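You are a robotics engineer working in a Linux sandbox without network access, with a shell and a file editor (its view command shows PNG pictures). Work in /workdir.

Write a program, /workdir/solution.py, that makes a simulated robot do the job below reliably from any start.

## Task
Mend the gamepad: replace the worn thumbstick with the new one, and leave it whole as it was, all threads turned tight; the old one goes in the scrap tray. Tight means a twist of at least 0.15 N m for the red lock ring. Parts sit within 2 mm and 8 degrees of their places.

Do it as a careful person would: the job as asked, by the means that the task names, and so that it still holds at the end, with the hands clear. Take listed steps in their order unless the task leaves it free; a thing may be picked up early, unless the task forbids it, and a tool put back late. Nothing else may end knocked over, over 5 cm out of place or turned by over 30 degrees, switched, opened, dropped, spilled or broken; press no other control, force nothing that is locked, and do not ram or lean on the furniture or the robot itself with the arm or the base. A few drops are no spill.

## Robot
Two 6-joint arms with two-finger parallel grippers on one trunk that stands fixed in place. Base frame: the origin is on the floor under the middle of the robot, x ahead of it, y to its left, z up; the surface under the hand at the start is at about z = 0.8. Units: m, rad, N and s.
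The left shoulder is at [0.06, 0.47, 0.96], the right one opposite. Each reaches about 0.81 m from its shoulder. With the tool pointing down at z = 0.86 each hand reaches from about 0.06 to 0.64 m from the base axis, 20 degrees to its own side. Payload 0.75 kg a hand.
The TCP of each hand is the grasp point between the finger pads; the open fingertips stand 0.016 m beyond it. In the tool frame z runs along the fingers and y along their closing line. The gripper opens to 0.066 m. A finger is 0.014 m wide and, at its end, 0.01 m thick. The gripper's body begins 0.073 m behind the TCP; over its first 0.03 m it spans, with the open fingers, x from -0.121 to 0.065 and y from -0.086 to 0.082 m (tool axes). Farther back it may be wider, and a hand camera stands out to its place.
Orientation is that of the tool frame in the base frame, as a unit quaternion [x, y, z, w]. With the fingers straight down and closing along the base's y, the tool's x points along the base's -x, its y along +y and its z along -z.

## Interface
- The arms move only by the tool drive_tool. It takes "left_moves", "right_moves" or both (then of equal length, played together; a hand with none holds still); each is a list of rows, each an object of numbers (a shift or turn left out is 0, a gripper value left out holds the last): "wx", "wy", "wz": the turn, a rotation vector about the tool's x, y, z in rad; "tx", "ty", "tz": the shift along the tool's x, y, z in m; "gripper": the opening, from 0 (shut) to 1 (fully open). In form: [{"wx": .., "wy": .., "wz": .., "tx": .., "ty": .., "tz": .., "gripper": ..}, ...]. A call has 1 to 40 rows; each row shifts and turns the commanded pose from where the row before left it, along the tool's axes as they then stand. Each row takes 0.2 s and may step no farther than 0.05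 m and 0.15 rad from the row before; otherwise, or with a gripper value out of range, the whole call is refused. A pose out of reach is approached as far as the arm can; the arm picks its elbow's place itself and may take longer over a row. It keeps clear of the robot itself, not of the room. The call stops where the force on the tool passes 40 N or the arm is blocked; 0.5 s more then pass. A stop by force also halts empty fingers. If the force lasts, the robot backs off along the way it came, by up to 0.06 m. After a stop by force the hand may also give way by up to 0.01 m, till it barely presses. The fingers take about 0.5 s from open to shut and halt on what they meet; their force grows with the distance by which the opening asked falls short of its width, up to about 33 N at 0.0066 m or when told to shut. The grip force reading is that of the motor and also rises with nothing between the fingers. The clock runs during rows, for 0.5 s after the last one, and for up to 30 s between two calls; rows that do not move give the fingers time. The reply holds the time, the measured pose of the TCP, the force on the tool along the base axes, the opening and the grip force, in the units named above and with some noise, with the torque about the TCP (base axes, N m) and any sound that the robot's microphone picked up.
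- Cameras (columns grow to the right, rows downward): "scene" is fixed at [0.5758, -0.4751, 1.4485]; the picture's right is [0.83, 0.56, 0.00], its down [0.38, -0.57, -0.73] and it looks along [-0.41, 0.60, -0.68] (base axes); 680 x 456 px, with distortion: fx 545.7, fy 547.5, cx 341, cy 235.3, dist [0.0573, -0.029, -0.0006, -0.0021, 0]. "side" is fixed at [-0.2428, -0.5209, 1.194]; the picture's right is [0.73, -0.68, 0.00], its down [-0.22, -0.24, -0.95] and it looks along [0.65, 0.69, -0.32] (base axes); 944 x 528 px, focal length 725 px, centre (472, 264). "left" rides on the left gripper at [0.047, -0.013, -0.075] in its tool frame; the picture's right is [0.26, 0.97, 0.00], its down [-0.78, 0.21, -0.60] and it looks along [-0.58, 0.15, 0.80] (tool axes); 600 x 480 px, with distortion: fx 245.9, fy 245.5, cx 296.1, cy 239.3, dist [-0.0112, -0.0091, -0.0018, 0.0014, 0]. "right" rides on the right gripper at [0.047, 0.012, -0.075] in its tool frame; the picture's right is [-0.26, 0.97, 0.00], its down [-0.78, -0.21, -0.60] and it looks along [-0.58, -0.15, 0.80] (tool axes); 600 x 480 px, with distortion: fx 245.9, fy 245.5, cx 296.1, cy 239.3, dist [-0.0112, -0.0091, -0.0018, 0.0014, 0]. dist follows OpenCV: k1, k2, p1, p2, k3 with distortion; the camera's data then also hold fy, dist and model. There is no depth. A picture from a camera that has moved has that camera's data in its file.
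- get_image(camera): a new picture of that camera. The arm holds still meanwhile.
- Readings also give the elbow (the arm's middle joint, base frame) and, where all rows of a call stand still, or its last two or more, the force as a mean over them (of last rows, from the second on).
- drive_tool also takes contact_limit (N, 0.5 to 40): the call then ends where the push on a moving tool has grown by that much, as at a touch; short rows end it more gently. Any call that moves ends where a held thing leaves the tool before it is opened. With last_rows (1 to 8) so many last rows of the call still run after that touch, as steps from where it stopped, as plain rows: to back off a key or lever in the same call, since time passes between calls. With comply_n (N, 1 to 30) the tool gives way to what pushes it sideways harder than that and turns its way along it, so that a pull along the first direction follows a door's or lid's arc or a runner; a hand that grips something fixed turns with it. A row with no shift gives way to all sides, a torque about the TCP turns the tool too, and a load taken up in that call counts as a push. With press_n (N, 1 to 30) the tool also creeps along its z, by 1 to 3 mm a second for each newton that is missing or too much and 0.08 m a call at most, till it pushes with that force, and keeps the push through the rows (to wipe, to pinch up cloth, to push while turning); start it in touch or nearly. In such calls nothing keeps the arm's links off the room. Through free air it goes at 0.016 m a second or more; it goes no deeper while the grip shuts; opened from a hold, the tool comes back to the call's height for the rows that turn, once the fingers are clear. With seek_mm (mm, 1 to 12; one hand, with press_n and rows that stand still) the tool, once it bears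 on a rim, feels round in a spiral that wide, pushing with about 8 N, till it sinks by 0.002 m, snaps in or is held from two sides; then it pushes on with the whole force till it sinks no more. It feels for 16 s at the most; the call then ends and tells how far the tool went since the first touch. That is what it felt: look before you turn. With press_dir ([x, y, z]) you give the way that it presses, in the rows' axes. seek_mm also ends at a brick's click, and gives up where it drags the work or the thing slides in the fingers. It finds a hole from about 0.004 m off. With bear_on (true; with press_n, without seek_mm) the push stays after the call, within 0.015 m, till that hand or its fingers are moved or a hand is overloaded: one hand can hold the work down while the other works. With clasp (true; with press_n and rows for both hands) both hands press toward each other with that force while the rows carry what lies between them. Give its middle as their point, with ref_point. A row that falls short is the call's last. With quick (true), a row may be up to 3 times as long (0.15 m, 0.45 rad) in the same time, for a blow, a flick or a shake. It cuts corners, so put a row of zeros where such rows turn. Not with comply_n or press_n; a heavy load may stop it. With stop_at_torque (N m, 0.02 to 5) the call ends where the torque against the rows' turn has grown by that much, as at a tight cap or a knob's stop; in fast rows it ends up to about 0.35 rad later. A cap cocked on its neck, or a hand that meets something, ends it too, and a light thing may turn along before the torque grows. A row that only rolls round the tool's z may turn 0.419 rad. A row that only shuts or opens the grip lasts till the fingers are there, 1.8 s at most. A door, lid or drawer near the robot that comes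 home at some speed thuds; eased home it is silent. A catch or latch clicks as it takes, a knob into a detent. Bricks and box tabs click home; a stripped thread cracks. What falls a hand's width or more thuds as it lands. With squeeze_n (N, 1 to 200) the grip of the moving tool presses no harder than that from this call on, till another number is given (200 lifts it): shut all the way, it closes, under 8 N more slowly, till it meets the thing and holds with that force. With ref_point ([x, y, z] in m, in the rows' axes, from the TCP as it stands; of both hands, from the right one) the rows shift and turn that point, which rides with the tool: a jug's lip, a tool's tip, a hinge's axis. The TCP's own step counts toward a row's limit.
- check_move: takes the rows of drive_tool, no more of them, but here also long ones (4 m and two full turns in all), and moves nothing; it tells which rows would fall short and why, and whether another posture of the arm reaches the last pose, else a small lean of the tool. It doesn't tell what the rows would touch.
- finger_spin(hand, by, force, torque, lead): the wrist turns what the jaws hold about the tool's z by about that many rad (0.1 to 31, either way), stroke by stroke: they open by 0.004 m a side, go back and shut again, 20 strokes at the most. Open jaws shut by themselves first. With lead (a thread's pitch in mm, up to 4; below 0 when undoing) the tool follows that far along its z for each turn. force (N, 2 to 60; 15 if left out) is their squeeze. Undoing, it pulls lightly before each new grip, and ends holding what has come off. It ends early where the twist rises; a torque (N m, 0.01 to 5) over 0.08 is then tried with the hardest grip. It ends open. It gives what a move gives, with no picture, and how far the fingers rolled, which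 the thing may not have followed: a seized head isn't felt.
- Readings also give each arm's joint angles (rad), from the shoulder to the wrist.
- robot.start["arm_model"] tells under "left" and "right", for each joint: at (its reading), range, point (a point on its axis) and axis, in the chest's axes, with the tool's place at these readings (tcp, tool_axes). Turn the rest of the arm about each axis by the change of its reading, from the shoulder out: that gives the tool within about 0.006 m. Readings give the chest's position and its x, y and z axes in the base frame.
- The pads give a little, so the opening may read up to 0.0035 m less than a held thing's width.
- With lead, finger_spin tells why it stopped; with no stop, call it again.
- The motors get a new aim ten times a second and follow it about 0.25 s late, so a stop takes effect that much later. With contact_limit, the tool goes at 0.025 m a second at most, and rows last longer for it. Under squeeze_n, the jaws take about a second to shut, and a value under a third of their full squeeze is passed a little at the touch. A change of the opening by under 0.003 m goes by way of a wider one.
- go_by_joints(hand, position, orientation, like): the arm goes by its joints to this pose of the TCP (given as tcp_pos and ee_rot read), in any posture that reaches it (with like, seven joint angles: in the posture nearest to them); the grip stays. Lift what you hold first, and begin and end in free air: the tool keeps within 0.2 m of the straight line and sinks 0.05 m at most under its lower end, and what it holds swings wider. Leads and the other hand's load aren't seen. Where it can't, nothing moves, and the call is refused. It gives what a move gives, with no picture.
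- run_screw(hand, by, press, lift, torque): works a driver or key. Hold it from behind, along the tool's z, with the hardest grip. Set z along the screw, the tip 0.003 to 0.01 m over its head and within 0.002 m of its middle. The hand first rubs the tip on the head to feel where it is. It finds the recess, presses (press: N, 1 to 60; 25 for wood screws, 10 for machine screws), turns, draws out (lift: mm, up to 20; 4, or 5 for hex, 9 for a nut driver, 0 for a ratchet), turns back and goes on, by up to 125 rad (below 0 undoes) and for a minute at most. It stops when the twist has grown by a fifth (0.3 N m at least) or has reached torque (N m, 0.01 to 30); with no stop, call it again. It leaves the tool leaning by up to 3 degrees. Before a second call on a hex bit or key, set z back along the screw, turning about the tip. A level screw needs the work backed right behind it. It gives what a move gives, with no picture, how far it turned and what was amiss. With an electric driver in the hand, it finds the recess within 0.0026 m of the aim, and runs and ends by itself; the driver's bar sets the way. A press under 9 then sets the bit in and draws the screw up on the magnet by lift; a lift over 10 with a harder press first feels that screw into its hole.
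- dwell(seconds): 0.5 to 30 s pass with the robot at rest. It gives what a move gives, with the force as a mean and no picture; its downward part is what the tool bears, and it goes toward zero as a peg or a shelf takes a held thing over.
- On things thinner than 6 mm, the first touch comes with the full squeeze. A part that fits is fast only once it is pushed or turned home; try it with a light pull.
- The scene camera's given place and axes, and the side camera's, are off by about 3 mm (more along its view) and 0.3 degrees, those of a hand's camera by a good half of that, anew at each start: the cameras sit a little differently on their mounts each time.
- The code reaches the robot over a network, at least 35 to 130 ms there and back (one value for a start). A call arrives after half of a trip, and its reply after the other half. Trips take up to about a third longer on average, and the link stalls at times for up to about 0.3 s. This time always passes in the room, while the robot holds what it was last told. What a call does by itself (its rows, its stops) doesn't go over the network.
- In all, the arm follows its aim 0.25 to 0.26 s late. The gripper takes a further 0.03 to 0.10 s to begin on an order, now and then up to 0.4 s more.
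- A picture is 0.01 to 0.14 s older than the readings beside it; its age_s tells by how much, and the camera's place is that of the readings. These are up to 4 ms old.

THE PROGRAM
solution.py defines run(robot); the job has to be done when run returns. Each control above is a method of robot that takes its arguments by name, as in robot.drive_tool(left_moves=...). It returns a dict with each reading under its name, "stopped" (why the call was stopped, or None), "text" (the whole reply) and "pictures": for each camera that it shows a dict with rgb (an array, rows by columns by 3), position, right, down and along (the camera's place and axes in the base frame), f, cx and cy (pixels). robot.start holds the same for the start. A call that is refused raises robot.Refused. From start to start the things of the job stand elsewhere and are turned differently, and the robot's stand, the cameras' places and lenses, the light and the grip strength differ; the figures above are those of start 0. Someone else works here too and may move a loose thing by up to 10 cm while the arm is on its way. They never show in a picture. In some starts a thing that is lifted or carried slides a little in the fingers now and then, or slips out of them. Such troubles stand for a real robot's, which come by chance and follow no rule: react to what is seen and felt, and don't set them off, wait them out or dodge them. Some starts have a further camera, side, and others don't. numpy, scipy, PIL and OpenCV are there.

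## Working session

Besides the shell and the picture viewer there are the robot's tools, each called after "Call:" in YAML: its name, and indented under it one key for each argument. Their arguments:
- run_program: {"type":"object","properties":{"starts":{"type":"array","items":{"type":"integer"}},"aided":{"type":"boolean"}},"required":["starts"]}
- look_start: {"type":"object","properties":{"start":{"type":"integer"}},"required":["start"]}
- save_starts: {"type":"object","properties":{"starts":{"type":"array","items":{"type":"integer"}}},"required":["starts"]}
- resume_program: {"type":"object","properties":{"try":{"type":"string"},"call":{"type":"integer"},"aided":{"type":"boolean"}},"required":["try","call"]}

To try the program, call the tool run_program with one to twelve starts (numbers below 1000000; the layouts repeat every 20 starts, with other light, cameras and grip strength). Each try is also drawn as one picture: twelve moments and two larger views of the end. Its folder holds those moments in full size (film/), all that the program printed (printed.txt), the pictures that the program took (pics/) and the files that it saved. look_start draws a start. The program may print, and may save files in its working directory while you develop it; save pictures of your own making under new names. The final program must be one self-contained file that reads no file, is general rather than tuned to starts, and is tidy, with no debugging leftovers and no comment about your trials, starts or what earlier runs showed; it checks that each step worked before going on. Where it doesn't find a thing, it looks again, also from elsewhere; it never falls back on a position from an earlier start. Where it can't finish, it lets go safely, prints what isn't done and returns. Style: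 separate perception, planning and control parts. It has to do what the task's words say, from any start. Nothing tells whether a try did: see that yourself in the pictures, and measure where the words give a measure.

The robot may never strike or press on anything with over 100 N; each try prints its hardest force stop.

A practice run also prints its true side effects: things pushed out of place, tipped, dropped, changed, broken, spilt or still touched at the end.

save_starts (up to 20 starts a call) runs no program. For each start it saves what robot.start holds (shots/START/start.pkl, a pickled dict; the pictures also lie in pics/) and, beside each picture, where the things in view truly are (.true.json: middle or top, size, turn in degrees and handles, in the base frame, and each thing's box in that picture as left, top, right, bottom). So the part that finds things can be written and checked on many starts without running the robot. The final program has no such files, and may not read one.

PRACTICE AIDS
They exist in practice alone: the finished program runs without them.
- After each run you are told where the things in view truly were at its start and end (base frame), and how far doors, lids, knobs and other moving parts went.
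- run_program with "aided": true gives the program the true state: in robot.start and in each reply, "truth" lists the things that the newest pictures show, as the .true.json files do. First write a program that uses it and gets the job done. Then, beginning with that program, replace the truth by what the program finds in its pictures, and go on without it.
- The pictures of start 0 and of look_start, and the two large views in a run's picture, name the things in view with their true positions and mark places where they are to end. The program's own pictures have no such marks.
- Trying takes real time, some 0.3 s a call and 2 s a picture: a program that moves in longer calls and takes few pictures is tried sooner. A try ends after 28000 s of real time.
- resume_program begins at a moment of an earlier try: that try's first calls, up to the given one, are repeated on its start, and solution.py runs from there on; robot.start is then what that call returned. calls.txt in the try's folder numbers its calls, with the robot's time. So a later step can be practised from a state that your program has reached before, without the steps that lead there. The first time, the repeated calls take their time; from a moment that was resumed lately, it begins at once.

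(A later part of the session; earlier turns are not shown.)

```bash
cd /workdir && ls && wc -l src/*.py && ls runs | tail -20
```

```text
dev
pics
runs
shots
solution.py
src
src_bak1
src_bak2
src_bak3
start0
  106 src/a_geometry.py
  198 src/b_shapes.py
  320 src/c_perception.py
  240 src/d_planning.py
  355 src/e_control.py
  205 src/f_bench.py
  337 src/g_skills.py
  158 src/h_job.py
 1919 total
032_start4
033_start0
033_start14
033_start17
034_start0
034_start14
034_start17
034_start3
035_start0
035_start14
035_start17
035_start3
036_start101
036_start102
036_start104
036_start108
036_start111
036_start112
036_start116
036_start119
```

```bash
cd /workdir && cat src/a_geometry.py src/b_shapes.py
```

```text
"""Replaces the worn thumbstick of a gamepad.

The file has five parts: geometry, the shapes of the things, perception, planning and
control, followed by the job itself. Lengths are in mm and angles in rad. The world frame
lies on the table under the middle of the gamepad's cover, with y toward the thumbstick.
"""
from collections import namedtuple
from contextlib import suppress
from itertools import islice, product

import cv2
import numpy as np
from numpy.linalg import inv, norm
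from scipy import ndimage
from scipy.optimize import least_squares
from scipy.spatial import ConvexHull, cKDTree
from scipy.spatial.transform import Rotation


class Trouble(Exception):
    """A step did not go as planned; the text says what was seen or felt."""


class Stopped(Trouble):
    """The robot ended a move early."""


class Awkward(Trouble):
    """A thing can't be brought to its place as it lies, or as it is held."""


# ======================================================================================
# Geometry
# ======================================================================================

X, Y, Z = 0, 1, 2
UP = np.array([0.0, 0.0, 1.0])
DEG, TURN = np.pi / 180, 2 * np.pi


def frame(position=(0, 0, 0), rotation=np.eye(3)):
    """A pose as a 4 x 4 matrix; stacks of positions or rotations give stacks of poses."""
    position, rotation = np.asarray(position, float), np.asarray(rotation, float)
    pose = np.zeros(np.broadcast_shapes(position.shape[:-1], rotation.shape[:-2]) + (4, 4))
    pose[..., :3, :3], pose[..., :3, 3], pose[..., 3, 3] = rotation, position, 1
    return pose


def turn(axis, angle):
    """A turn about one coordinate axis."""
    pose = frame(np.zeros(np.shape(angle) + (3,)))
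    i, j = (axis + 1) % 3, (axis + 2) % 3
    pose[..., i, i] = pose[..., j, j] = np.cos(angle)
    pose[..., j, i], pose[..., i, j] = np.sin(angle), -np.sin(angle)
    return pose


def twist(step):
    """The pose given by a shift and a rotation vector."""
    return frame(step[:3], Rotation.from_rotvec(step[3:6]).as_matrix())


def untwist(pose):
    return np.r_[pose[:3, 3], Rotation.from_matrix(pose[:3, :3]).as_rotvec()]


def from_axes(position_m, axes):
    """A pose from a position in metres and three rounded axes."""
    return frame(1e3 * np.array(position_m), Rotation.from_matrix(np.transpose(axes)).as_matrix())


def place(pose, points):
    """Points of a pose's own frame, given in the frame that the pose stands in."""
    points = np.asarray(points, float)
    origin = pose[..., :3, 3] if points.ndim == 1 or pose.ndim == 2 else pose[..., None, :3, 3]
    return points @ np.swapaxes(pose[..., :3, :3], -1, -2) + origin


def raised(pose, height):
    return frame(height * UP) @ pose


def backed(pose, distance):
    """A tool pose drawn back along its fingers."""
    return pose @ frame(-distance * UP)


def heading(pose):
    return np.arctan2(pose[..., 1, 0], pose[..., 0, 0])


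def slant(pose):
    """The angle between a pose's z and straight up."""
    return np.arccos(np.clip(pose[..., 2, 2], -1, 1))


def wrapped(angle, period=TURN):
    return (angle + period / 2) % period - period / 2


def lattice(*axes):
    return np.stack(np.meshgrid(*axes, indexing="ij"), -1)


def circle(count):
    return np.arange(count) * TURN / count
# ======================================================================================
# Shapes of the things
# ======================================================================================

WOOD, WHITE, DARK, BLACK = (175, 150, 115), (205, 205, 200), (52, 52, 55), (30, 28, 28)
RED, ORANGE, PINK = (190, 35, 30), (215, 90, 45), (220, 145, 150)
GREEN, BLUE, GREY, METAL = (25, 110, 60), (30, 90, 175), (135, 130, 120), (165, 155, 135)
UNKNOWN = (np.nan,) * 3

PAD_TOP = 31.1            # the shell, on which the cover sits
WELL = (0.0, 26.0)        # the axis of the thumbstick's well
WELL_RIM = 35.85
HANDLES = [(-27, 61, PAD_TOP), (-27, -61, PAD_TOP)]       # bare shell beside the cover
WAIST = [(-18, 1, PAD_TOP)]                               # bare shell under the cover
STICK_SEAT, RING_SEAT = 16.0, 31.4
STICK_HEIGHT, RING_HEIGHT, COVER_HEIGHT = 40.0, 8.2, 10.9
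RING_RADIUS, COVER_RADIUS, CAP_RADIUS = 22.3, 25.84, 9.42
SHEET = 2.0               # the top plates of the ring and the cover
BLOCK_HEIGHT, TRAY_HEIGHT, TRAY_FLOOR = 12.0, 22.0, 4.0


def tone(rgb):
    """Brightness and two colour differences that change little with the shading."""
    rgb = np.asarray(rgb, np.float32)
    mean = rgb.mean(-1)
    gain = 170 / (mean + 40)
    return np.stack([1.7 * mean, gain * (rgb[..., 0] - rgb[..., 1]), gain * (rgb[..., 1] - rgb[..., 2])], -1)


def loft(centres, profile, count=32):
    """Circles of (radius, height) about (x, y) centres; a third number widens a centre's circles."""
    angles = circle(count) + np.pi / count
    rays = np.c_[np.cos(angles), np.sin(angles)] / np.cos(np.pi / count) ** (2 / 3)
    return np.vstack([np.c_[centre[:2] + rays * (radius + sum(centre[2:])), np.full(count, height)]
                      for radius, height in profile for centre in centres])


def box(xs, ys, zs):
    return lattice(xs, ys, zs).reshape(-1, 3).astype(float)


class Solid:
    """A convex piece of a thing. Its weight is how far its outline is trusted in a picture."""

    def __init__(self, points, colour, weight=1.0, holes=()):
        self.points, self.rgb, self.colour, self.weight, self.holes = points, colour, tone(colour), weight, holes
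        self.faces = np.unique(ConvexHull(points).equations.round(5), axis=0)
        self.sheet = points[:, 2].max() - np.array([0, SHEET])
        self.loops = [(points, 1)] + [(loft([(x, y)], [(radius, z)], 48), -1)
                                      for x, y, radius in holes for z in self.sheet]

    def shifted(self, offset):
        holes = [(x + offset[0], y + offset[1], radius) for x, y, radius in self.holes]
        return Solid(self.points + offset, self.rgb, self.weight, holes)

    def depth(self, eye, rays):
        """How far along each ray the solid is met; infinite for a miss."""
        gap, speed = -(self.faces[:, :3] @ eye + self.faces[:, 3]), rays @ self.faces[:, :3].T
        with np.errstate(divide="ignore", invalid="ignore"):
            enter = np.where(speed < 0, gap / speed, 0).max(1)
            met = enter < np.where(speed > 0, gap / speed, np.inf).min(1)
            for x, y, radius in self.holes:
                off = [norm(eye[:2] + rays[:, :2] * (z - eye[2]) / rays[:, 2:] - (x, y), axis=1) for z in self.sheet]
                met &= np.maximum(*off) > radius
        return np.where(met, enter, np.inf)


def shell_solids():
    """The gamepad's white body with its keys and its trackball."""
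    def half(centres, radius):
        edge = [(radius - 5.71 * (1 - np.cos(a)), PAD_TOP - 5.71 * (1 - np.sin(a))) for a in np.linspace(0, np.pi / 2, 5)]
        return [Solid(loft(centres, [(radius, 18.82)] + edge, 36), WHITE, 0.5),
                Solid(loft(centres, [(radius - 4, 5), (radius - 0.2, 10), (radius - 0.2, 18.82)], 24), DARK, 0)]

    solids = half(list(product((1.46, 22.36), (-48.05, 48.05))), 32.44)
    for side in (1, -1):
        solids += half([(-29.84, 62.9 * side), (0, 53.66 * side, 7.7)], 19.81)
        solids.append(Solid(box((38.73, 43.15), (8.74 * side, 17.2 * side), (PAD_TOP, 31.76)), DARK))
    for a, b in ((11.22, 3.53), (3.53, 11.22)):
        solids.append(Solid(box((30.95 - a, 30.95 + a), (56.93 - b, 56.93 + b), (PAD_TOP, 33.15)), DARK))
    for angle, colour in zip(-circle(4), ((95, 45, 140), (190, 115, 70), (115, 125, 135), (190, 175, 130))):
        centre = (30.94 + 9.97 * np.cos(angle), -56.86 + 9.97 * np.sin(angle))
        solids.append(Solid(loft([centre], [(4.59, PAD_TOP), (4.59, 33.15), (4.0, 33.75)], 16), colour))
    ball = [(13.94 * np.cos(a), 33 + 13.94 * np.sin(a)) for a in np.linspace(0.1, 1.5, 8)]
    return solids + [Solid(loft([(0, -26)], ball, 24), WHITE, 0.3)]


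def inner_solids():
    """What the cover hides: the threaded wall of the well, its floor and the trackball's retainer."""
    return [Solid(loft([WELL], [(18.0, PAD_TOP), (18.0, WELL_RIM)], 40), (70, 68, 70), 2),
            Solid(loft([WELL], [(15.6, WELL_RIM), (15.6, WELL_RIM + 0.02)], 40), (15, 80, 45)),
            Solid(loft([(0, -26)], [(22.7, PAD_TOP), (22.7, 32.2), (20.5, 34.5)], 40), DARK)]


def fixture_solids():
    """The plate and the pegs between which the gamepad lies loose."""
    pegs = [(-25.9, 89.1), (-25.9, -89.1), (22, 87.1), (22, -87.1), (-37.4, 0), (61.3, 16), (61.3, -16)]
    return [Solid(box((-59.75, 67.8), (-95.7, 95.7), (0, 4)), (70, 75, 85))] + \
        [Solid(loft([peg], [(5.9, 5), (5.9, 18)], 16), BLACK, 0.3) for peg in pegs]


def cover_solids():
    body = loft([(0, 25.91), (0, -25.91)], [(COVER_RADIUS, 0), (COVER_RADIUS, COVER_HEIGHT)], 48)
    return [Solid(body, DARK, holes=[(0, 26, 12.8), (0, -26, 12.8)])]


def ring_solids():
    return [Solid(loft([(0, 0)], [(RING_RADIUS, 0), (RING_RADIUS, RING_HEIGHT)], 48), RED, holes=[(0, 0, 10.5)])]


def stick_solids(cap_colour):
    """From the foot up: plug (long along y), board, body, dome, stem and cap."""
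    return [Solid(box((-1.89, 1.89), (-5.64, 5.64), (0, 7.5)), BLACK),
            Solid(box((-10.35, 10.35), (-10.35, 10.35), (7.5, 9.6)), GREEN),
            Solid(box((-10, 10), (-10, 10), (9.6, 21.4)), METAL, 0.5),
            Solid(loft([(0, 0)], [(9.76, 21.4), (9.76, 23.5), (3.6, 28.6)], 24), BLACK, 0.7),
            Solid(loft([(0, 0)], [(3.8, 28.6), (3.8, 33.3)], 12), BLACK, 0.5),
            Solid(loft([(0, 0)], [(CAP_RADIUS, 33.3), (CAP_RADIUS, 39.4), (8.7, STICK_HEIGHT)]), cap_colour)]


def tray_solids():
    return [Solid(loft(list(product((-28, 28), (-30.5, 30.5))), [(9, 0), (9, TRAY_HEIGHT)], 16), ORANGE)]


def block_solids():
    return [Solid(box((-25, 25), (-25, 25), (0, BLOCK_HEIGHT)), PINK)]


def card_solids():
    """The repair card: a board that leans back over its foot, and the props behind it."""
    board = np.vstack([box((-49, -47), (-90, 90), (0,)), box((8, 10), (-90, 90), (101,))])
    props = np.vstack([box((-45, 49), (-65, 65), (0,)), box((0,), (-65, 65), (80,))])
    return [Solid(board, WHITE), Solid(box((-49, 49), (-90, 90), (0, 1.5)), WHITE), Solid(props, WHITE, 0)]


def finger_solids(side):
    """One finger in the tool frame with its pad at y = 0: the blade, and the root behind it."""
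    blade = np.array([[8.44, 0.09, 16.21], [-1.29, -0.06, 15.81], [8.44, 1.75, 16.21], [-1.29, 1.6, 15.81],
                      [-23.02, 5.87, -45], [18.5, 1.7, -28], [17.27, 21.1, -28], [-13, 22, -28], [-23.02, 22, -45]])
    root = np.vstack([loft([(24, -45)], [(9, 0), (9, 23)], 12)[:, [0, 2, 1]], box((-27, 26), (-1, 25), (-75, -52)),
                      [[19.5, -0.5, -25], [18.3, 24, -25], [-17, -0.5, -28]]])
    return [Solid(blade * (1, side, 1), (25, 20, 15)), Solid(root * (1, side, 1), UNKNOWN, 0)]


def shut_hand_solids():
    """A roomy outline of the shut fingers, for masking them in the other hand's pictures."""
    return [Solid(np.vstack([box((-4, 11), (-5, 5), (18,)), box((-29, 30), (-27, 27), (-30, -75))]), UNKNOWN, 0)]


# A thing is spotted by a patch of a colour (or of lettering) and a radius about its point mark, which may lie at any of
# the levels. Stances are the ways in which it may be turned; span is how far off a spot may be.
Cue = namedtuple("Cue", "mark colour radius levels stances span")


class Thing:
    """A thing's shape, how to look for it and where it was last seen.

    A part of the gamepad also has its seat there, its width between the fingers and its ways of resting on a table.
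    """

    def __init__(self, name, solids, cue, seat=None, width=None, rests=(np.eye(4),)):
        self.name, self.solids, self.cue, self.width, self.rests = name, solids, cue, width, np.array(rests)
        self.points = np.vstack([solid.points for solid in solids])
        self.middle = (self.points.min(0) + self.points.max(0)) / 2
        self.seat = None if seat is None else frame(seat)
        self.pose, self.lost = np.eye(4), True

    @property
    def body(self):
        return self.solids, self.pose

    def seated_solids(self):
        return [solid.shifted(self.seat[:3, 3]) for solid in self.solids]


def make_stick(name, cap_colour, mark, colour):
    tipped = [turn(Z, way) @ turn(Y, tilt * DEG) for tilt in (25, 50, 70, 90) for way in circle(18)]
    cue = Cue(mark * UP, colour, 10, np.arange(9.0, 64, 6), [*turn(Z, circle(24)[:6]), *tipped], (8, 8, 8))
    lying = frame((-STICK_HEIGHT / 2, 0, 10.35)) @ turn(Y, np.pi / 2) @ turn(Z, circle(4))
    return Thing(name, stick_solids(cap_colour), cue, (*WELL, STICK_SEAT), 19.5, [np.eye(4), *lying])


def make_parts():
    """The cover, the lock ring, the worn stick and the new one."""
    cover = Cue(COVER_HEIGHT * UP, DARK, 26, [11, 15, 42], turn(Z, circle(24)[:12]), (32, 32, 0))
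    ring = Cue(RING_HEIGHT * UP, RED, 22, [8, 12, 20, 40], [np.eye(4)], (12, 12, 4))
    return (Thing("cover", cover_solids(), cover, PAD_TOP * UP, 2 * COVER_RADIUS),
            Thing("lock ring", ring_solids(), ring, (*WELL, RING_SEAT), 2 * RING_RADIUS),
            make_stick("worn thumbstick", GREY, 24, BLACK), make_stick("new thumbstick", BLUE, 37, BLUE))


def make_furniture(cover):
    """The closed gamepad on its plate, the scrap tray, the spare part's block and the repair card."""
    whole = shell_solids() + cover.seated_solids() + fixture_solids()[:1]
    return (Thing("gamepad", whole, Cue(0 * UP, WHITE, 60, [0], turn(Z, circle(18)), (200, 330, 0))),
            Thing("scrap tray", tray_solids(), Cue(12 * UP, ORANGE, 38, [12], turn(Z, circle(24)[:12]), (16, 16, 0))),
            Thing("block", block_solids(), Cue(12 * UP, PINK, 25, [12], turn(Z, circle(24)[:6]), (16, 16, 0))),
            Thing("repair card", card_solids(), Cue(np.array([-20, 0, 50]), None, 60, [50], turn(Z, circle(24)), (27, 27, 0))))
```

```bash
cd /workdir && cat src/c_perception.py
```

```text
# ======================================================================================
# Perception
# ======================================================================================

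Edges = namedtuple("Edges", "points pixels normals steps weights")
Fit = namedtuple("Fit", "pose quality count")
CLEAR_FIT = 0.45          # the share of an outline that must be found for a fit to count


class View:
    """An undistorted picture and its camera's pose. Bodies are (solids, pose) pairs."""

    def __init__(self, picture, pose, gains=1.0):
        self.focal = np.array([picture["f"], picture.get("fy", picture["f"])], float)
        self.centre = np.array([picture["cx"], picture["cy"]], float)
        self.size = np.array(picture["rgb"].shape[1::-1])
        lens = np.diag(np.r_[self.focal, 1])
        lens[:2, 2] = self.centre
        maps = cv2.initUndistortRectifyMap(lens, np.array(picture.get("dist", np.zeros(5)), float), None, lens,
                                           tuple(map(int, self.size)), cv2.CV_32FC1)
        self.rgb = cv2.remap(np.ascontiguousarray(picture["rgb"]), *maps, cv2.INTER_CUBIC, borderMode=cv2.BORDER_REPLICATE)
        source = np.dstack(maps)
        self.valid = ((source > 2) & (source < self.size - 3)).all(-1).astype(np.uint8)
        self.clear = self.valid.copy()
        self.pose, self.fingers = pose, []
        self.develop(gains)

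    def develop(self, gains):
        self.gains, self.image = gains, tone(self.rgb * np.float32(gains))
        self.soft = cv2.GaussianBlur(self.image, (0, 0), 1.5)

    def balance(self):
        """Evens out exposure and colour cast, so that the table about the gamepad gets the colour WOOD."""
        points = lattice(np.arange(-110, 200, 4), np.arange(-280, 300, 4), [0]).reshape(-1, 3)
        colours = self.sample(self.rgb, self.pixels(points[self.shows(points)]))
        tones = tone(colours)
        woody = colours[(tones[:, 0] > 90) & (tones[:, 2] > 10) & (abs(tones[:, 1] - 0.4 * tones[:, 2]) < 0.8 * tones[:, 2])]
        if len(woody) > 150:
            self.develop(np.array(WOOD) / np.median(woody, 0))

    def add_fingers(self, bodies):
        """Takes note of the fingers, given in the camera's frame, that hide part of the picture."""
        self.fingers = bodies
        self.clear = self.valid & ~self.silhouette([(solids, self.pose @ pose) for solids, pose in bodies], 3)

    def project(self, local):
        return local[..., :2] / np.maximum(local[..., 2:], 1.0) * self.focal + self.centre

    def pixels(self, points):
        return self.project(place(inv(self.pose), points))

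    def rays(self, pixels):
        return np.concatenate([(pixels - self.centre) / self.focal, np.ones(pixels.shape[:-1] + (1,))], -1)

    @staticmethod
    def sample(layer, pixels):
        """A layer's values at any array of pixels; zero outside the picture."""
        flat = np.clip(pixels, -9999, 9999).astype(np.float32).reshape(-1, 2)
        rows = np.pad(flat, ((0, -len(flat) % 1024), (0, 0))).reshape(-1, 1024, 2)
        values = cv2.remap(layer, rows, None, cv2.INTER_LINEAR).reshape((-1,) + layer.shape[2:])
        return values[:len(flat)].reshape(pixels.shape[:-1] + layer.shape[2:])

    def shows(self, points):
        return self.sample(self.clear, self.pixels(points)) > 0

    def silhouette(self, bodies, margin=0):
        mask = np.zeros_like(self.valid)
        for solids, pose in bodies:
            for solid in solids:
                local = place(inv(self.pose) @ pose, solid.points)
                if (local[:, 2] > 5).sum() > 2:
                    hull = cv2.convexHull(self.project(local[local[:, 2] > 5]).round().astype(np.int32))
                    cv2.fillConvexPoly(mask, hull, 1)
        return cv2.dilate(mask, np.ones((2 * margin + 1,) * 2, np.uint8))

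    def cast(self, bodies, pixels, fingers=()):
        """For each pixel the depth, the colour and the running number of the nearest solid."""
        rays = self.rays(pixels)
        depth, label = np.full(len(rays), np.inf), np.full(len(rays), -1)
        colour = np.tile(tone(WOOD), (len(rays), 1))
        local = [(solids, inv(self.pose) @ pose) for solids, pose in bodies] + list(fingers)
        for number, (solid, pose) in enumerate((solid, pose) for solids, pose in local for solid in solids):
            corners = self.project(place(pose, solid.points))
            near = np.flatnonzero(((pixels >= corners.min(0)) & (pixels <= corners.max(0))).all(1))
            if len(near):
                met = solid.depth(-pose[:3, 3] @ pose[:3, :3], rays[near] @ pose[:3, :3])
                front = met < depth[near]
                depth[near[front]], label[near[front]], colour[near[front]] = met[front], number, solid.colour
        return depth, colour, label


def outline(view, solids, pose, others):
    """Points on the visible outlines of the solids, with the step in colour expected across each."""
    seen_as, found = inv(view.pose) @ pose, []
    for number, solid in enumerate(solids):
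        for loop, outward in solid.loops if solid.weight else ():
            local = place(seen_as, loop)
            if local[:, 2].min() < 5:
                continue
            corners = view.project(local)
            start = cv2.convexHull(corners.astype(np.float32), returnPoints=False)[:, 0]
            end = np.roll(start, -1)
            sides = corners[end] - corners[start]
            run = np.r_[0, np.cumsum(norm(sides, axis=1) + 1e-9)]
            count = int(np.clip(run[-1] / 3, 8, 1000))
            side, share = np.divmod(np.interp((np.arange(count) + 0.5) * run[-1] / count, run, np.arange(len(run))), 1)
            side = side.astype(int)
            first, last = start[side], end[side]
            share = share * local[first, 2] / (share * local[first, 2] + (1 - share) * local[last, 2])
            points = loop[first] + share[:, None] * (loop[last] - loop[first])
            normals = outward * sides[side, ::-1] * (1, -1) / np.diff(run)[side, None]
            found.append(np.c_[points, normals, np.full(count, number), np.full(count, solid.weight)])
    found = np.vstack(found) if found else np.zeros((0, 7))
    local = place(seen_as, found[:, :3])
    pixels, normals, count = view.project(local), found[:, 3:5], len(found)
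    if not count:
        return Edges(*np.zeros((5, 0, 3)))
    depth, colour, label = view.cast([(solids, pose), *others],
                                     np.vstack([pixels - 0.7 * normals, pixels + 1.5 * normals]), view.fingers)
    steps = colour[count:] - colour[:count]
    keep = (label[:count] == found[:, 5]) & (depth[count:] > local[:, 2] - 3) & (norm(np.nan_to_num(steps), axis=1) > 40)
    keep &= view.sample(view.valid, pixels) > 0
    return Edges(found[keep, :3], pixels[keep], normals[keep], steps[keep], found[keep, 6])


def match(view, edges, reach):
    """Where the picture has each expected edge, within reach pixels, and how clear it is there."""
    offsets = np.arange(-reach - 1, reach + 1.01, 0.5)
    across = edges.pixels[:, None] + offsets[:, None] * edges.normals[:, None]
    along = 0.7 * edges.normals[:, None, ::-1] * (1, -1)
    contrast = norm(edges.steps, axis=1, keepdims=True)
    colours = (view.sample(view.image, across + along) + view.sample(view.image, across - along)) / 2
    profile = (colours * edges.steps[:, None]).sum(-1) / contrast ** 2
    slope = (profile[:, 3:] + profile[:, 2:-1] - profile[:, 1:-2] - profile[:, :-3]) / 2
    before, here, after, at = slope[:, :-2], slope[:, 1:-1], slope[:, 2:], offsets[2:-3] + 0.25
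    score = (np.minimum(here, 0.5) * np.exp(-0.5 * (at / reach) ** 2) + 0.01 * here) * (here >= np.maximum(before, after))
    best = np.arange(len(score)), score.argmax(1)
    bend = np.minimum(before[best] - 2 * here[best] + after[best], -1e-6)
    offset = at[best[1]] + 0.5 * np.clip(0.5 * (before[best] - after[best]) / bend, -0.5, 0.5)
    clarity = np.clip((here[best] - 0.05) / 0.1, 0, 1) * (score[best] > 0)
    return edges.pixels + offset[:, None] * edges.normals, clarity


def fit(views, solids, pose, spread, others=(), pivot=None, reach=6):
    """Moves a thing until its outlines lie on the edges in the views.

    spread holds how far it is likely to shift along and to turn about the axes of pivot. The
    result is the pose as the last view sees it; the other cameras may be off by a millimetre.
    """
    pivot = pose if pivot is None else pivot
    stiffness = 1 / np.r_[spread, np.ones(3 * len(views) - 3), np.full(3, 1e-3)] ** 2
    state = np.zeros(len(stiffness))

    def moved(number):
        return frame(state[6 + 3 * number:9 + 3 * number]) @ pivot @ twist(state) @ inv(pivot) @ pose

    for width in (reach, (reach + 2) / 2, (reach + 6) / 4, 2, 2):
        found = [(n, view, outline(view, solids, moved(n), others)) for n, view in enumerate(views)]
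        found = [(n, view, edges, *match(view, edges, width)) for n, view, edges in found if len(edges.points) > 5]
        if not found:
            return Fit(pose, 0.0, 0)
        for round_ in range(5):
            hessian, pull, hits = np.diag(stiffness), -stiffness * state, []
            for n, view, edges, targets, clarity in found:
                local = place(inv(view.pose) @ moved(n), edges.points)
                miss = ((targets - view.project(local)) * edges.normals).sum(1)
                gain = edges.normals * view.focal / local[:, 2:]
                gain = np.c_[gain, -(gain * local[:, :2]).sum(1) / local[:, 2]] @ view.pose[:3, :3].T
                lever = place(frame(-state[:3]) @ twist(state) @ inv(pivot) @ pose, edges.points)
                slopes = np.zeros((len(miss), len(state)))
                slopes[:, :3], slopes[:, 6 + 3 * n:9 + 3 * n] = gain @ pivot[:3, :3], gain
                slopes[:, 3:6] = np.cross(lever, slopes[:, :3])
                weights = clarity * edges.weights / (1 + (miss / max(0.5, 0.6 * width / (1 + round_))) ** 2)
                hessian += (slopes.T * weights) @ slopes
                pull += (slopes.T * weights) @ miss
                hits.append(clarity * (abs(miss) < 1))
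            state += np.linalg.solve(hessian, pull)
    hits = np.concatenate(hits)
    return Fit(moved(len(views) - 1), hits.mean(), len(hits))


def settle_fit(views, solids, pose, spread, others=(), pivot=None, reach=8):
    """A rough fit followed by a close one."""
    rough = fit(views, solids, pose, spread, others, pivot, reach)
    return fit(views, solids, rough.pose, spread, others, pivot, 3)


def likeness(image, colour):
    """How much each pixel looks like a colour, from 0 to 1; strong colours may be paler or deeper."""
    wanted = tone(colour)
    strength = norm(wanted[1:])
    if strength < 20:
        return np.exp(-0.5 * (((image[..., 0] - wanted[0]) / 70) ** 2 + (norm(image[..., 1:], axis=-1) / 35) ** 2))
    along = image[..., 1:] @ wanted[1:] / strength
    aside = image[..., 1:] @ (wanted[2], -wanted[1]) / strength
    return np.clip(along / strength / 0.4 - 0.7, 0, 1) * np.exp(-0.5 * (np.arctan2(aside, along) / 0.3) ** 2)


def lettering(image):
    """Which pixels belong to thin dark strokes on white."""
    paper = cv2.morphologyEx(image, cv2.MORPH_CLOSE, np.ones((9, 9), np.uint8))
    return (paper[..., 0] > 230) & (paper[..., 0] - image[..., 0] > 70) & (norm(image[..., 1:], axis=-1) < 20)


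def spots(views, cue, grid):
    """The places in an x, y, z grid where the views agree on a patch of a cue's colour, the best first."""
    total, seen = np.zeros(grid.shape[:3]), np.zeros(grid.shape[:3])
    for view in views:
        pixels = view.pixels(grid)
        layer = likeness(view.soft, cue.colour) if cue.colour else 3 * lettering(view.image)
        total += view.sample(np.float32(layer * view.clear), pixels)
        seen += view.sample(view.clear, pixels)
    size = cue.radius / norm(grid[1, 0, 0] - grid[0, 0, 0])
    mean = total / (seen + 0.5)
    score = ndimage.gaussian_filter(mean, (size / 2, size / 2, 0)) - ndimage.gaussian_filter(mean, (size * 1.5, size * 1.5, 0))
    peaks = (score == ndimage.maximum_filter(score, (int(2 * size), int(2 * size), 99))) & (score > 0.03)
    return grid[peaks][np.argsort(-score[peaks])]


def resemblance(view, solids, pose, shifts, others):
    """The correlation between the picture and the thing, for each shift of its pose."""
    corners = view.pixels(place(pose, np.vstack([solid.points for solid in solids])))
    low, high = corners.min(0), corners.max(0)
    pixels = (low + (high - low) * lattice(*[np.linspace(-0.1, 1.1, 16)] * 2)).reshape(-1, 2)
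    depth, colour, label = view.cast([(solids, pose), *others], pixels)
    own = (label >= 0) & (label < len(solids))
    if own.sum() < 20:
        return np.zeros(len(shifts))
    apart, nearest = ndimage.distance_transform_edt(~own.reshape(16, 16), return_indices=True)
    keep = (apart.ravel() <= 2) & np.isfinite(colour[:, 0])
    points = place(view.pose, view.rays(pixels) * depth.reshape(16, 16)[tuple(nearest)].reshape(-1, 1))
    pixels = view.pixels(points[keep] + shifts[:, None])
    weight = view.sample(view.clear, pixels)[..., None].astype(np.float32)
    telling = np.sqrt(colour[keep].std(0) + 1)
    pair = [(layer - (layer * weight).sum(1, keepdims=True) / (weight.sum(1, keepdims=True) + 1e-6)) * weight * telling
            for layer in (view.sample(view.soft, pixels), colour[keep][None])]
    scale = np.sqrt((pair[0] ** 2).sum((1, 2)) * (pair[1] ** 2).sum((1, 2))) + 1e-6
    return (pair[0] * pair[1]).sum((1, 2)) / scale * np.minimum(1, weight.mean((1, 2)) / 0.7)


def scan(views, thing, spot, stances, span, step, others):
    """For each stance the score and the pose of the thing's best match within span of a spot, the best first."""
    shifts = lattice(*[step * np.arange(-(reach // step), reach // step + 1) for reach in span]).reshape(-1, 3)
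    found = []
    for stance in stances:
        pose = frame(spot, stance[:3, :3]) @ frame(-thing.cue.mark)
        scores = np.mean([resemblance(view, thing.solids, pose, shifts, others) for view in views], 0)
        scores -= place(pose, thing.points)[:, 2].min() + shifts[:, 2] < min(0, spot[2]) - 5
        found.append((scores.max(), frame(shifts[scores.argmax()]) @ pose))
    return sorted(found, key=lambda match: -match[0])


def search(views, thing, spot, stances, span, others=()):
    """Yields a thing's matches near a spot, refined: the best first, and each turned unlike those before."""
    step, tried = min(9.0, span[0] / 2, thing.cue.radius / 2.5), []
    spins = turn(Z, np.arange(-12, 13, 4) * DEG if len(thing.cue.stances) > 1 else np.zeros(1))
    for score, pose in scan(views, thing, spot, stances, span, step, others):
        if all(norm(untwist(inv(pose) @ earlier)[3:]) > 0.55 for earlier in tried):
            tried.append(pose)
            for finer in (step, step / 2):
                score, pose = scan(views, thing, place(pose, thing.cue.mark), spins @ pose,
                                   np.minimum(span, 3.01 * finer), finer, others)[0]
            yield score, pose


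def best_views(views, point, radius, count):
    """Up to count views that show most of a ball about a point, the sharpest last."""
    around = point + radius * lattice(*[(-1, 0, 1)] * 3).reshape(-1, 3)
    return sorted((view for view in views if view.shows(around).mean() > 0.75),
                  key=lambda view: view.focal[0] / norm(view.pose[:3, 3] - point))[-count:]


def find(views, thing, centre, reach, others, guesses=()):
    """Looks for a thing at the guessed poses and within reach of a point of the table; returns its pose, or None."""
    cue = thing.cue
    wide = reach + 3 * cue.radius
    grid = lattice(*[np.arange(c - wide, c + wide, cue.radius / 4) for c in centre[:2]], cue.levels)
    patches = [spot for spot in spots(views, cue, grid) if abs(spot[:2] - centre[:2]).max() < reach + cue.radius]
    leads = [(place(pose, cue.mark), [pose]) for pose in guesses] + [(spot, cue.stances) for spot in patches[:6]]
    spread = (4, 4, 3, 0.15, 0.15, 0.3) if len(cue.levels) > 1 else (6, 6, 0.3, 0.002, 0.002, 0.3)
    best, least = None, 0.0
    for spot, stances in leads:
        showing = best_views(views, spot, cue.radius, 4)
        for score, pose in islice(search(showing, thing, spot, stances, cue.span, others), 9 if showing else 0):
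            if score < 0.4:
                break
            found = settle_fit(showing, thing.solids, pose, spread, others, frame(place(pose, thing.middle)), 4 + cue.radius / 5)
            trace("note", "find", thing.name, score, found.quality, found.pose)
            if score + found.quality > least and found.quality > 0.55:
                best, least = found.pose, score + found.quality
                if least > 1.22 and found.quality > 0.63:
                    return best
    return best


def refit(view, thing, spread, pivot, others):
    """Follows a thing that is still about where it was; it may have tipped about the pivot's y."""
    found = settle_fit([view], thing.solids, thing.pose, spread, others, pivot)
    if found.quality < CLEAR_FIT + 0.1:
        tipped = pivot @ turn(Y, spread[4] * np.arange(-4, 5)) @ inv(pivot) @ thing.pose
        pose = next(search([view], thing, place(thing.pose, thing.cue.mark), tipped, (9, 9, 6), others))[1]
        found = max(found, settle_fit([view], thing.solids, pose, spread, others, pivot), key=lambda one: one.quality)
    trace("note", "  fit", thing.name, found.quality, found.count, found.pose, untwist(inv(thing.pose) @ found.pose) * np.repeat([1, 57.3], 3))
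    return found.pose if found.quality > CLEAR_FIT and found.count > 25 else None


def bare_table(views, floor):
    """Which points of the table some view shows as bare wood."""
    bare = np.zeros(floor.shape[:2], bool)
    for view in views:
        wood = np.uint8((norm(view.soft[..., 1:] - tone(WOOD)[1:], axis=-1) < 13) & (view.soft[..., 0] > 110))
        bare |= view.sample(cv2.morphologyEx(wood, cv2.MORPH_OPEN, np.ones((5, 5), np.uint8)) * view.clear, view.pixels(floor)) > 0
    return bare


def dull_area(view, tray):
    """How many square millimetres of the tray's inside show something darker than its lettering, and not orange."""
    points = place(tray.pose, lattice(np.arange(-31, 32), np.arange(-33, 34), [TRAY_HEIGHT / 2]).reshape(-1, 3))
    colours = view.sample(view.image, view.pixels(points[view.shows(points)]))
    return np.sum((likeness(colours, ORANGE) < 0.2) & (colours[:, 0] < 220))
```

```bash
cd /workdir && cat src/d_planning.py
```

```text
# ======================================================================================
# Planning
# ======================================================================================

JOINTS = [0, 1, 3, 4, 5, 6]       # the readings of the joints that move
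FULL_OPENING = 66.3
DOWN = turn(Y, np.pi)             # the tool with its fingers straight down
FINGERTIP = np.array([3.5, 0.0, 16.0])
SPARE = 13.0                      # how much wider than a thing the fingers are opened
LEAST_BEND, FIRM_BEND = 0.25, 0.5  # of the elbow: for any move, and for close work
LINK_MASSES = np.array([0, 0.5, 1.0, 0.3, 0.5, 0.6, 0.3])   # rough shares, at the joints and the tool


def skin(boxes, spacing):
    """Points all over the faces of boxes given as (x0, x1, y0, y1, z0, z1)."""
    points = []
    for limits in np.reshape(boxes, (-1, 3, 2)):
        grid = lattice(*[np.linspace(low, high, int((high - low) / spacing) + 2) for low, high in limits])
        points.append(grid[((grid == limits[:, 0]) | (grid == limits[:, 1])).any(-1)])
    return np.vstack(points)


PALM = skin([(-36, 36, -76, 76, -102, -72), (-112, -30, -25, 25, -138, -85),
             (30, 65, -28, 28, -95, -68), (-35, 35, -35, 35, -215, -100)], 18)
FINGER = np.vstack([skin([(-2, 9, 0, 4, 11, 16), (-5, 11, 0, 7, 3, 11), (-8, 13, 0, 11, -6, 3)], 5),
                    skin([(-12, 16, 0, 16, -16, -6), (-18, 19, 0, 22, -28, -16), (-27, 33, 0, 25, -72, -28)], 12)])


def hand_points(opening):
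    finger = FINGER + (0, opening / 2, 0)
    return np.vstack([PALM, finger, finger * (1, -1, 1)])


class Linkage:
    """An arm's ideal chain, as the motors read it, and a calibration of where it truly is."""

    # Likely sizes of the errors: the base's pose, the joints' zeros, their sag, the tool's place.
    ERRORS = np.r_[8, 8, 4, 0.002, 0.002, 0.01, [0.03] * 3, [0.06] * 3, 1e-6, 2e-5, 3e-5, 1e-4, 1e-4, 1e-6, 2, 2, 2]

    def __init__(self, start, side):
        model = start["arm_model"][side]
        at, point = np.array(model["at"])[JOINTS], 1e3 * np.array(model["point"])[JOINTS]
        self.root = from_axes(start["chest position"], start["chest axes"]) @ frame(point[1])
        self.limits = np.array(model["range"])[JOINTS]
        self.sense = np.sign(model["axis"][0][2])
        self.upper = (point[2] - point[1]) @ (turn(Z, self.sense * at[0]) @ turn(Y, at[1]))[:3, :3]
        self.fore, self.hand = norm(point[4] - point[2]), norm(1e3 * np.array(model["tcp"]) - point[4])
        self.base, self.errors = np.eye(4), np.zeros(len(self.ERRORS))

    def links(self, q):
        """The frames of the six joints and of the tool, in the robot's base frame."""
        steps = (turn(Z, self.sense * q[..., 0]), turn(Y, q[..., 1]), frame(self.upper) @ turn(Y, q[..., 2]),
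                 frame(self.fore * UP) @ turn(Z, self.sense * q[..., 3]), turn(Y, q[..., 4]),
                 turn(Z, self.sense * q[..., 5]), frame(self.hand * UP))
        frames = [self.root]
        for step in steps:
            frames.append(frames[-1] @ step)
        return np.stack(frames[1:], -3)

    def axes(self, links):
        return np.stack([links[..., j, :3, Y] if j in (1, 2, 4) else self.sense * links[..., j, :3, Z] for j in range(6)], -2)

    def jacobian(self, q):
        links = self.links(q)
        axes = self.axes(links)
        return np.vstack([np.cross(axes, links[6, :3, 3] - links[:6, :3, 3]).T, axes.T])

    def read_pose(self, q):
        return self.links(q)[..., 6, :, :]

    def read_joints(self, pose, q):
        """Coarsely read joint angles, sharpened with the pose that was read beside them."""
        own, weights = self.read_pose(q), np.repeat([1e-2, 1.0], 3)
        miss = np.r_[pose[:3, 3] - own[:3, 3], untwist(pose @ inv(own))[3:]] * weights
        slopes = self.jacobian(q) * weights[:, None]
        return q + np.linalg.solve(slopes.T @ slopes + np.eye(6), slopes.T @ miss)

    def slack(self, q):
        """How far the true joints lie from their readings: a fixed part and sag under the weight."""
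        links = self.links(q)
        levers = links[..., None, :, :3, 3] - links[..., :6, None, :3, 3]
        moments = (levers * np.triu(np.tile(LINK_MASSES, (6, 1)))[..., None]).sum(-2)
        return self.errors[6:12] + self.errors[12:18] * (self.axes(links) * np.cross(UP, moments)).sum(-1)

    def true_links(self, q):
        links = twist(self.errors) @ self.base @ self.links(q + self.slack(q))
        links[..., 6, :, :] = links[..., 6, :, :] @ frame(self.errors[18:])
        return links

    def pose(self, q):
        """Where the tool truly is in the world."""
        return self.true_links(q)[..., 6, :, :]

    def solve(self, pose):
        """The readings at which the tool has a world pose, with the elbow up and the wrist unflipped."""
        local = inv(twist(self.errors) @ self.base @ self.root) @ pose @ frame(-self.errors[18:])
        wrist = place(local, -self.hand * UP)
        upper, crook = norm(self.upper), np.arctan2(self.upper[0], self.upper[2])
        bend = np.arccos(np.clip(((wrist ** 2).sum(-1) - upper ** 2 - self.fore ** 2) / (2 * upper * self.fore), -1, 1))
        swing = np.arctan2(wrist[..., 1], wrist[..., 0])
        pitch = np.arctan2(norm(wrist[..., :2], axis=-1), wrist[..., 2]) - crook \
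            - np.arctan2(self.fore * np.sin(bend), upper + self.fore * np.cos(bend))
        rest = turn(Y, -pitch - bend - crook) @ turn(Z, -swing) @ local
        q = np.stack([self.sense * swing, pitch, bend + crook, self.sense * np.arctan2(rest[..., 1, 2], rest[..., 0, 2]),
                      slant(rest), self.sense * np.arctan2(rest[..., 2, 1], -rest[..., 2, 0])], -1)
        return q - self.slack(q - self.slack(q - self.errors[6:12]))

    def strain(self, pose, least_bend=LEAST_BEND):
        """How awkward the arm's posture is at a pose; infinite where it is out of reach or the elbow too straight."""
        q = self.solve(pose)
        margin = np.minimum(q - self.limits[:, 0], self.limits[:, 1] - q).min(-1)
        bend = q[..., 2] + min(0, self.errors[8]) - np.arctan2(self.upper[0], self.upper[2])
        cost = 8 * np.maximum(0, 0.75 - bend) ** 2 + np.maximum(0, 0.5 - q[..., 4]) + np.maximum(0, 0.4 - margin) \
            + 0.2 * np.maximum(0, abs(q[..., 3]) - 1.2)
        return np.where((margin > 0.12) & (bend > least_bend) & (q[..., 4] > 0.25), cost, np.inf)

    def surface(self, q, points):
        """World points on the hand, given in the tool frame, and along the underside of the forearm."""
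        links = self.true_links(q)
        share = np.linspace(0, 1, 12)[:, None]
        forearm = links[..., 2, None, :3, 3] * (1 - share) + links[..., 4, None, :3, 3] * share - 40 * UP
        return np.concatenate([place(links[..., 6, :, :], points), forearm], -2)

    def calibrate(self, sightings):
        """Fits the errors to pairs of readings and tool poses seen against the gamepad."""
        q, seen = (np.array(column) for column in zip(*sightings))
        corners = box((-45, 45), (-75, 75), (15, 45))

        def misses(scaled):
            self.errors = scaled * self.ERRORS
            return np.r_[(place(self.pose(q) @ inv(seen), corners) - corners).ravel() / 0.8, scaled]

        self.errors = least_squares(misses, self.errors / self.ERRORS).x * self.ERRORS


def tool_poses(point, leans=(0, 12, 24, 36, 48, 60, 70)):
    """Tool poses at a point, leaning every way and turned every way about the fingers."""
    lean, way, spin = np.array([(lean * DEG, way, spin) for lean in leans
                                for way in circle(12 if lean else 1) for spin in circle(12)]).T
    return frame(point) @ turn(Z, way) @ turn(Y, lean) @ turn(Z, spin - way) @ DOWN


def lean_of(pose):
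    return np.pi - slant(pose)


Grips = namedtuple("Grips", "poses costs")     # tool poses in a thing's own frame


def upright_grips(spins, tip_height):
    """Grips from straight above, with the wrist on the thing's axis."""
    return Grips(frame((tip_height + FINGERTIP[2]) * UP) @ turn(Z, np.array(spins)) @ DOWN, np.zeros(len(spins)))


def stick_grips(by_cap):
    """Grips on two faces of a stick's body or on its cap, leaning about the closing line."""
    leans = np.array([15, 30, 45, 55, 75, 90, 105, 120]) * DEG
    lean, spin = lattice(np.r_[0, leans, -leans], circle(4)).reshape(-1, 2).T
    level, beyond = (np.full(len(lean), 36.0), 8.0) if by_cap else (17 + 3.7 * abs(np.sin(2 * lean)), 0.0)
    poses = frame(level[:, None] * UP) @ turn(Z, spin) @ turn(Y, lean) @ DOWN @ frame(beyond * UP - FINGERTIP)
    return Grips(poses, 0.5 * abs(lean))


def tray_places(stick):
    """Poses of a stick on the middle of the tray's floor, and their costs."""
    stances = tool_poses((0, 0, 0), (0, 20, 40, 55)) @ DOWN @ frame(-stick.middle)
    lowest = place(stances, stick.points)[..., 2].min(-1)
    return frame((TRAY_FLOOR - lowest)[:, None] * UP) @ stances, 0.5 * slant(stances)


def holding_stances(points):
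    """Poses of the shut hand, leaning well over, in which its fingertips rest on one of the points."""
    stances = tool_poses((0, 0, 0), (30, 40, 48, 55)) @ frame(-FINGERTIP)
    lowest = place(stances, hand_points(0))[..., 2].min(-1)
    stances = (frame(-0.5 * lowest[:, None] * UP) @ stances)[lowest > -8]
    return (frame(points)[:, None] @ stances).reshape(-1, 4, 4)


def crowding(pose, opening, helpers):
    """Costs for poses of a helper's shut hand that come near a hand at a pose, or on its way up from there."""
    points = place(np.array([pose, raised(pose, 25)]), hand_points(opening)).reshape(-1, 3)
    gaps = cKDTree(points).query(place(helpers, hand_points(0)), distance_upper_bound=35)[0].min(-1)
    return np.where(gaps > 12, np.maximum(0, 32 - gaps) / 6, np.inf)


class Room:
    """What stands on the table, as heights over a grid, and the distance to it from any point."""

    STEP = 3.0
    LOW, HIGH = np.array([-270.0, -450.0, 0.0]), np.array([330.0, 420.0, 180.0])
    TALL, SHORT = 126.0, 42.0         # heights assumed for things whose shape is not known

    def __init__(self):
        self.axes = [np.arange(low, high, self.STEP) for low, high in zip(self.LOW, self.HIGH)]
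        self.floor = lattice(*self.axes[:2], [0.0])[:, :, 0]
        self.unknown = np.full(self.floor.shape[:2], self.TALL)
        self.bare = np.zeros(self.unknown.shape, bool)
        self.furnish([])

    def cells(self, points):
        index = np.round((points - self.LOW) / self.STEP).astype(int)
        return tuple(np.clip(index[..., i], 0, len(axis) - 1) for i, axis in enumerate(self.axes))

    def heights(self, bodies):
        """The top of the bodies over each cell, found by looking down from far above."""
        tops, far = np.zeros(self.unknown.shape), 1e6
        for solids, pose in bodies:
            for solid in solids:
                rows, columns = self.cells(place(pose, solid.points))[:2]
                patch = np.s_[rows.min():rows.max() + 1, columns.min():columns.max() + 1]
                rays = (self.floor[patch].reshape(-1, 3) / far - UP) @ pose[:3, :3]
                depth = solid.depth(place(inv(pose), far * UP), rays).reshape(tops[patch].shape)
                tops[patch] = np.maximum(tops[patch], far - depth)
        return tops

    def chart(self, bare, bodies, height):
        """Notes the bare table; whatever else is on it, besides the bodies, is given a height."""
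        table = cv2.fillConvexPoly(np.zeros(bare.shape, np.uint8), cv2.convexHull(cv2.findNonZero(np.uint8(bare))), 1)
        known = ndimage.binary_dilation(self.heights(bodies) > 0, iterations=4)
        clutter = ndimage.binary_opening(ndimage.binary_erosion(table, iterations=5) & ~bare & ~known, np.ones((3, 3)))
        self.unknown = height * clutter
        self.bare = ndimage.binary_erosion(table, iterations=9) & ~clutter

    def furnish(self, bodies):
        self.tops = np.maximum(self.unknown, self.heights(bodies))
        self.field = self.STEP * ndimage.distance_transform_edt(self.axes[2] + self.STEP / 2 > self.tops[..., None])

    def distance(self, points):
        """The distance of points from the things on the table; the table itself is not counted."""
        return self.field[self.cells(points)] - self.STEP / 2 + np.maximum(0, points[..., 2] - self.HIGH[2])

    def free_places(self, thing):
        """Poses in which a thing can rest on bare table, and costs that favour room near the gamepad."""
        space = self.STEP * ndimage.distance_transform_edt(self.bare & (self.tops == 0))
        stances = (turn(Z, circle(8))[:, None] @ thing.rests).reshape(-1, 4, 4)
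        near = (space > 20) & (norm(self.floor[..., :2] - WELL, axis=-1) < 240)
        poses = (frame(self.floor[::5, ::5][near[::5, ::5]])[:, None] @ stances).reshape(-1, 4, 4)
        gaps = space[self.cells(place(poses, np.vstack([thing.points[::5], thing.points[::9] / 2])))[:2]].min(-1)
        costs = norm(poses[:, :2, 3] - WELL, axis=1) / 150 + np.maximum(0, 30 - gaps) / 15
        return poses[gaps > 10], costs[gaps > 10]
```

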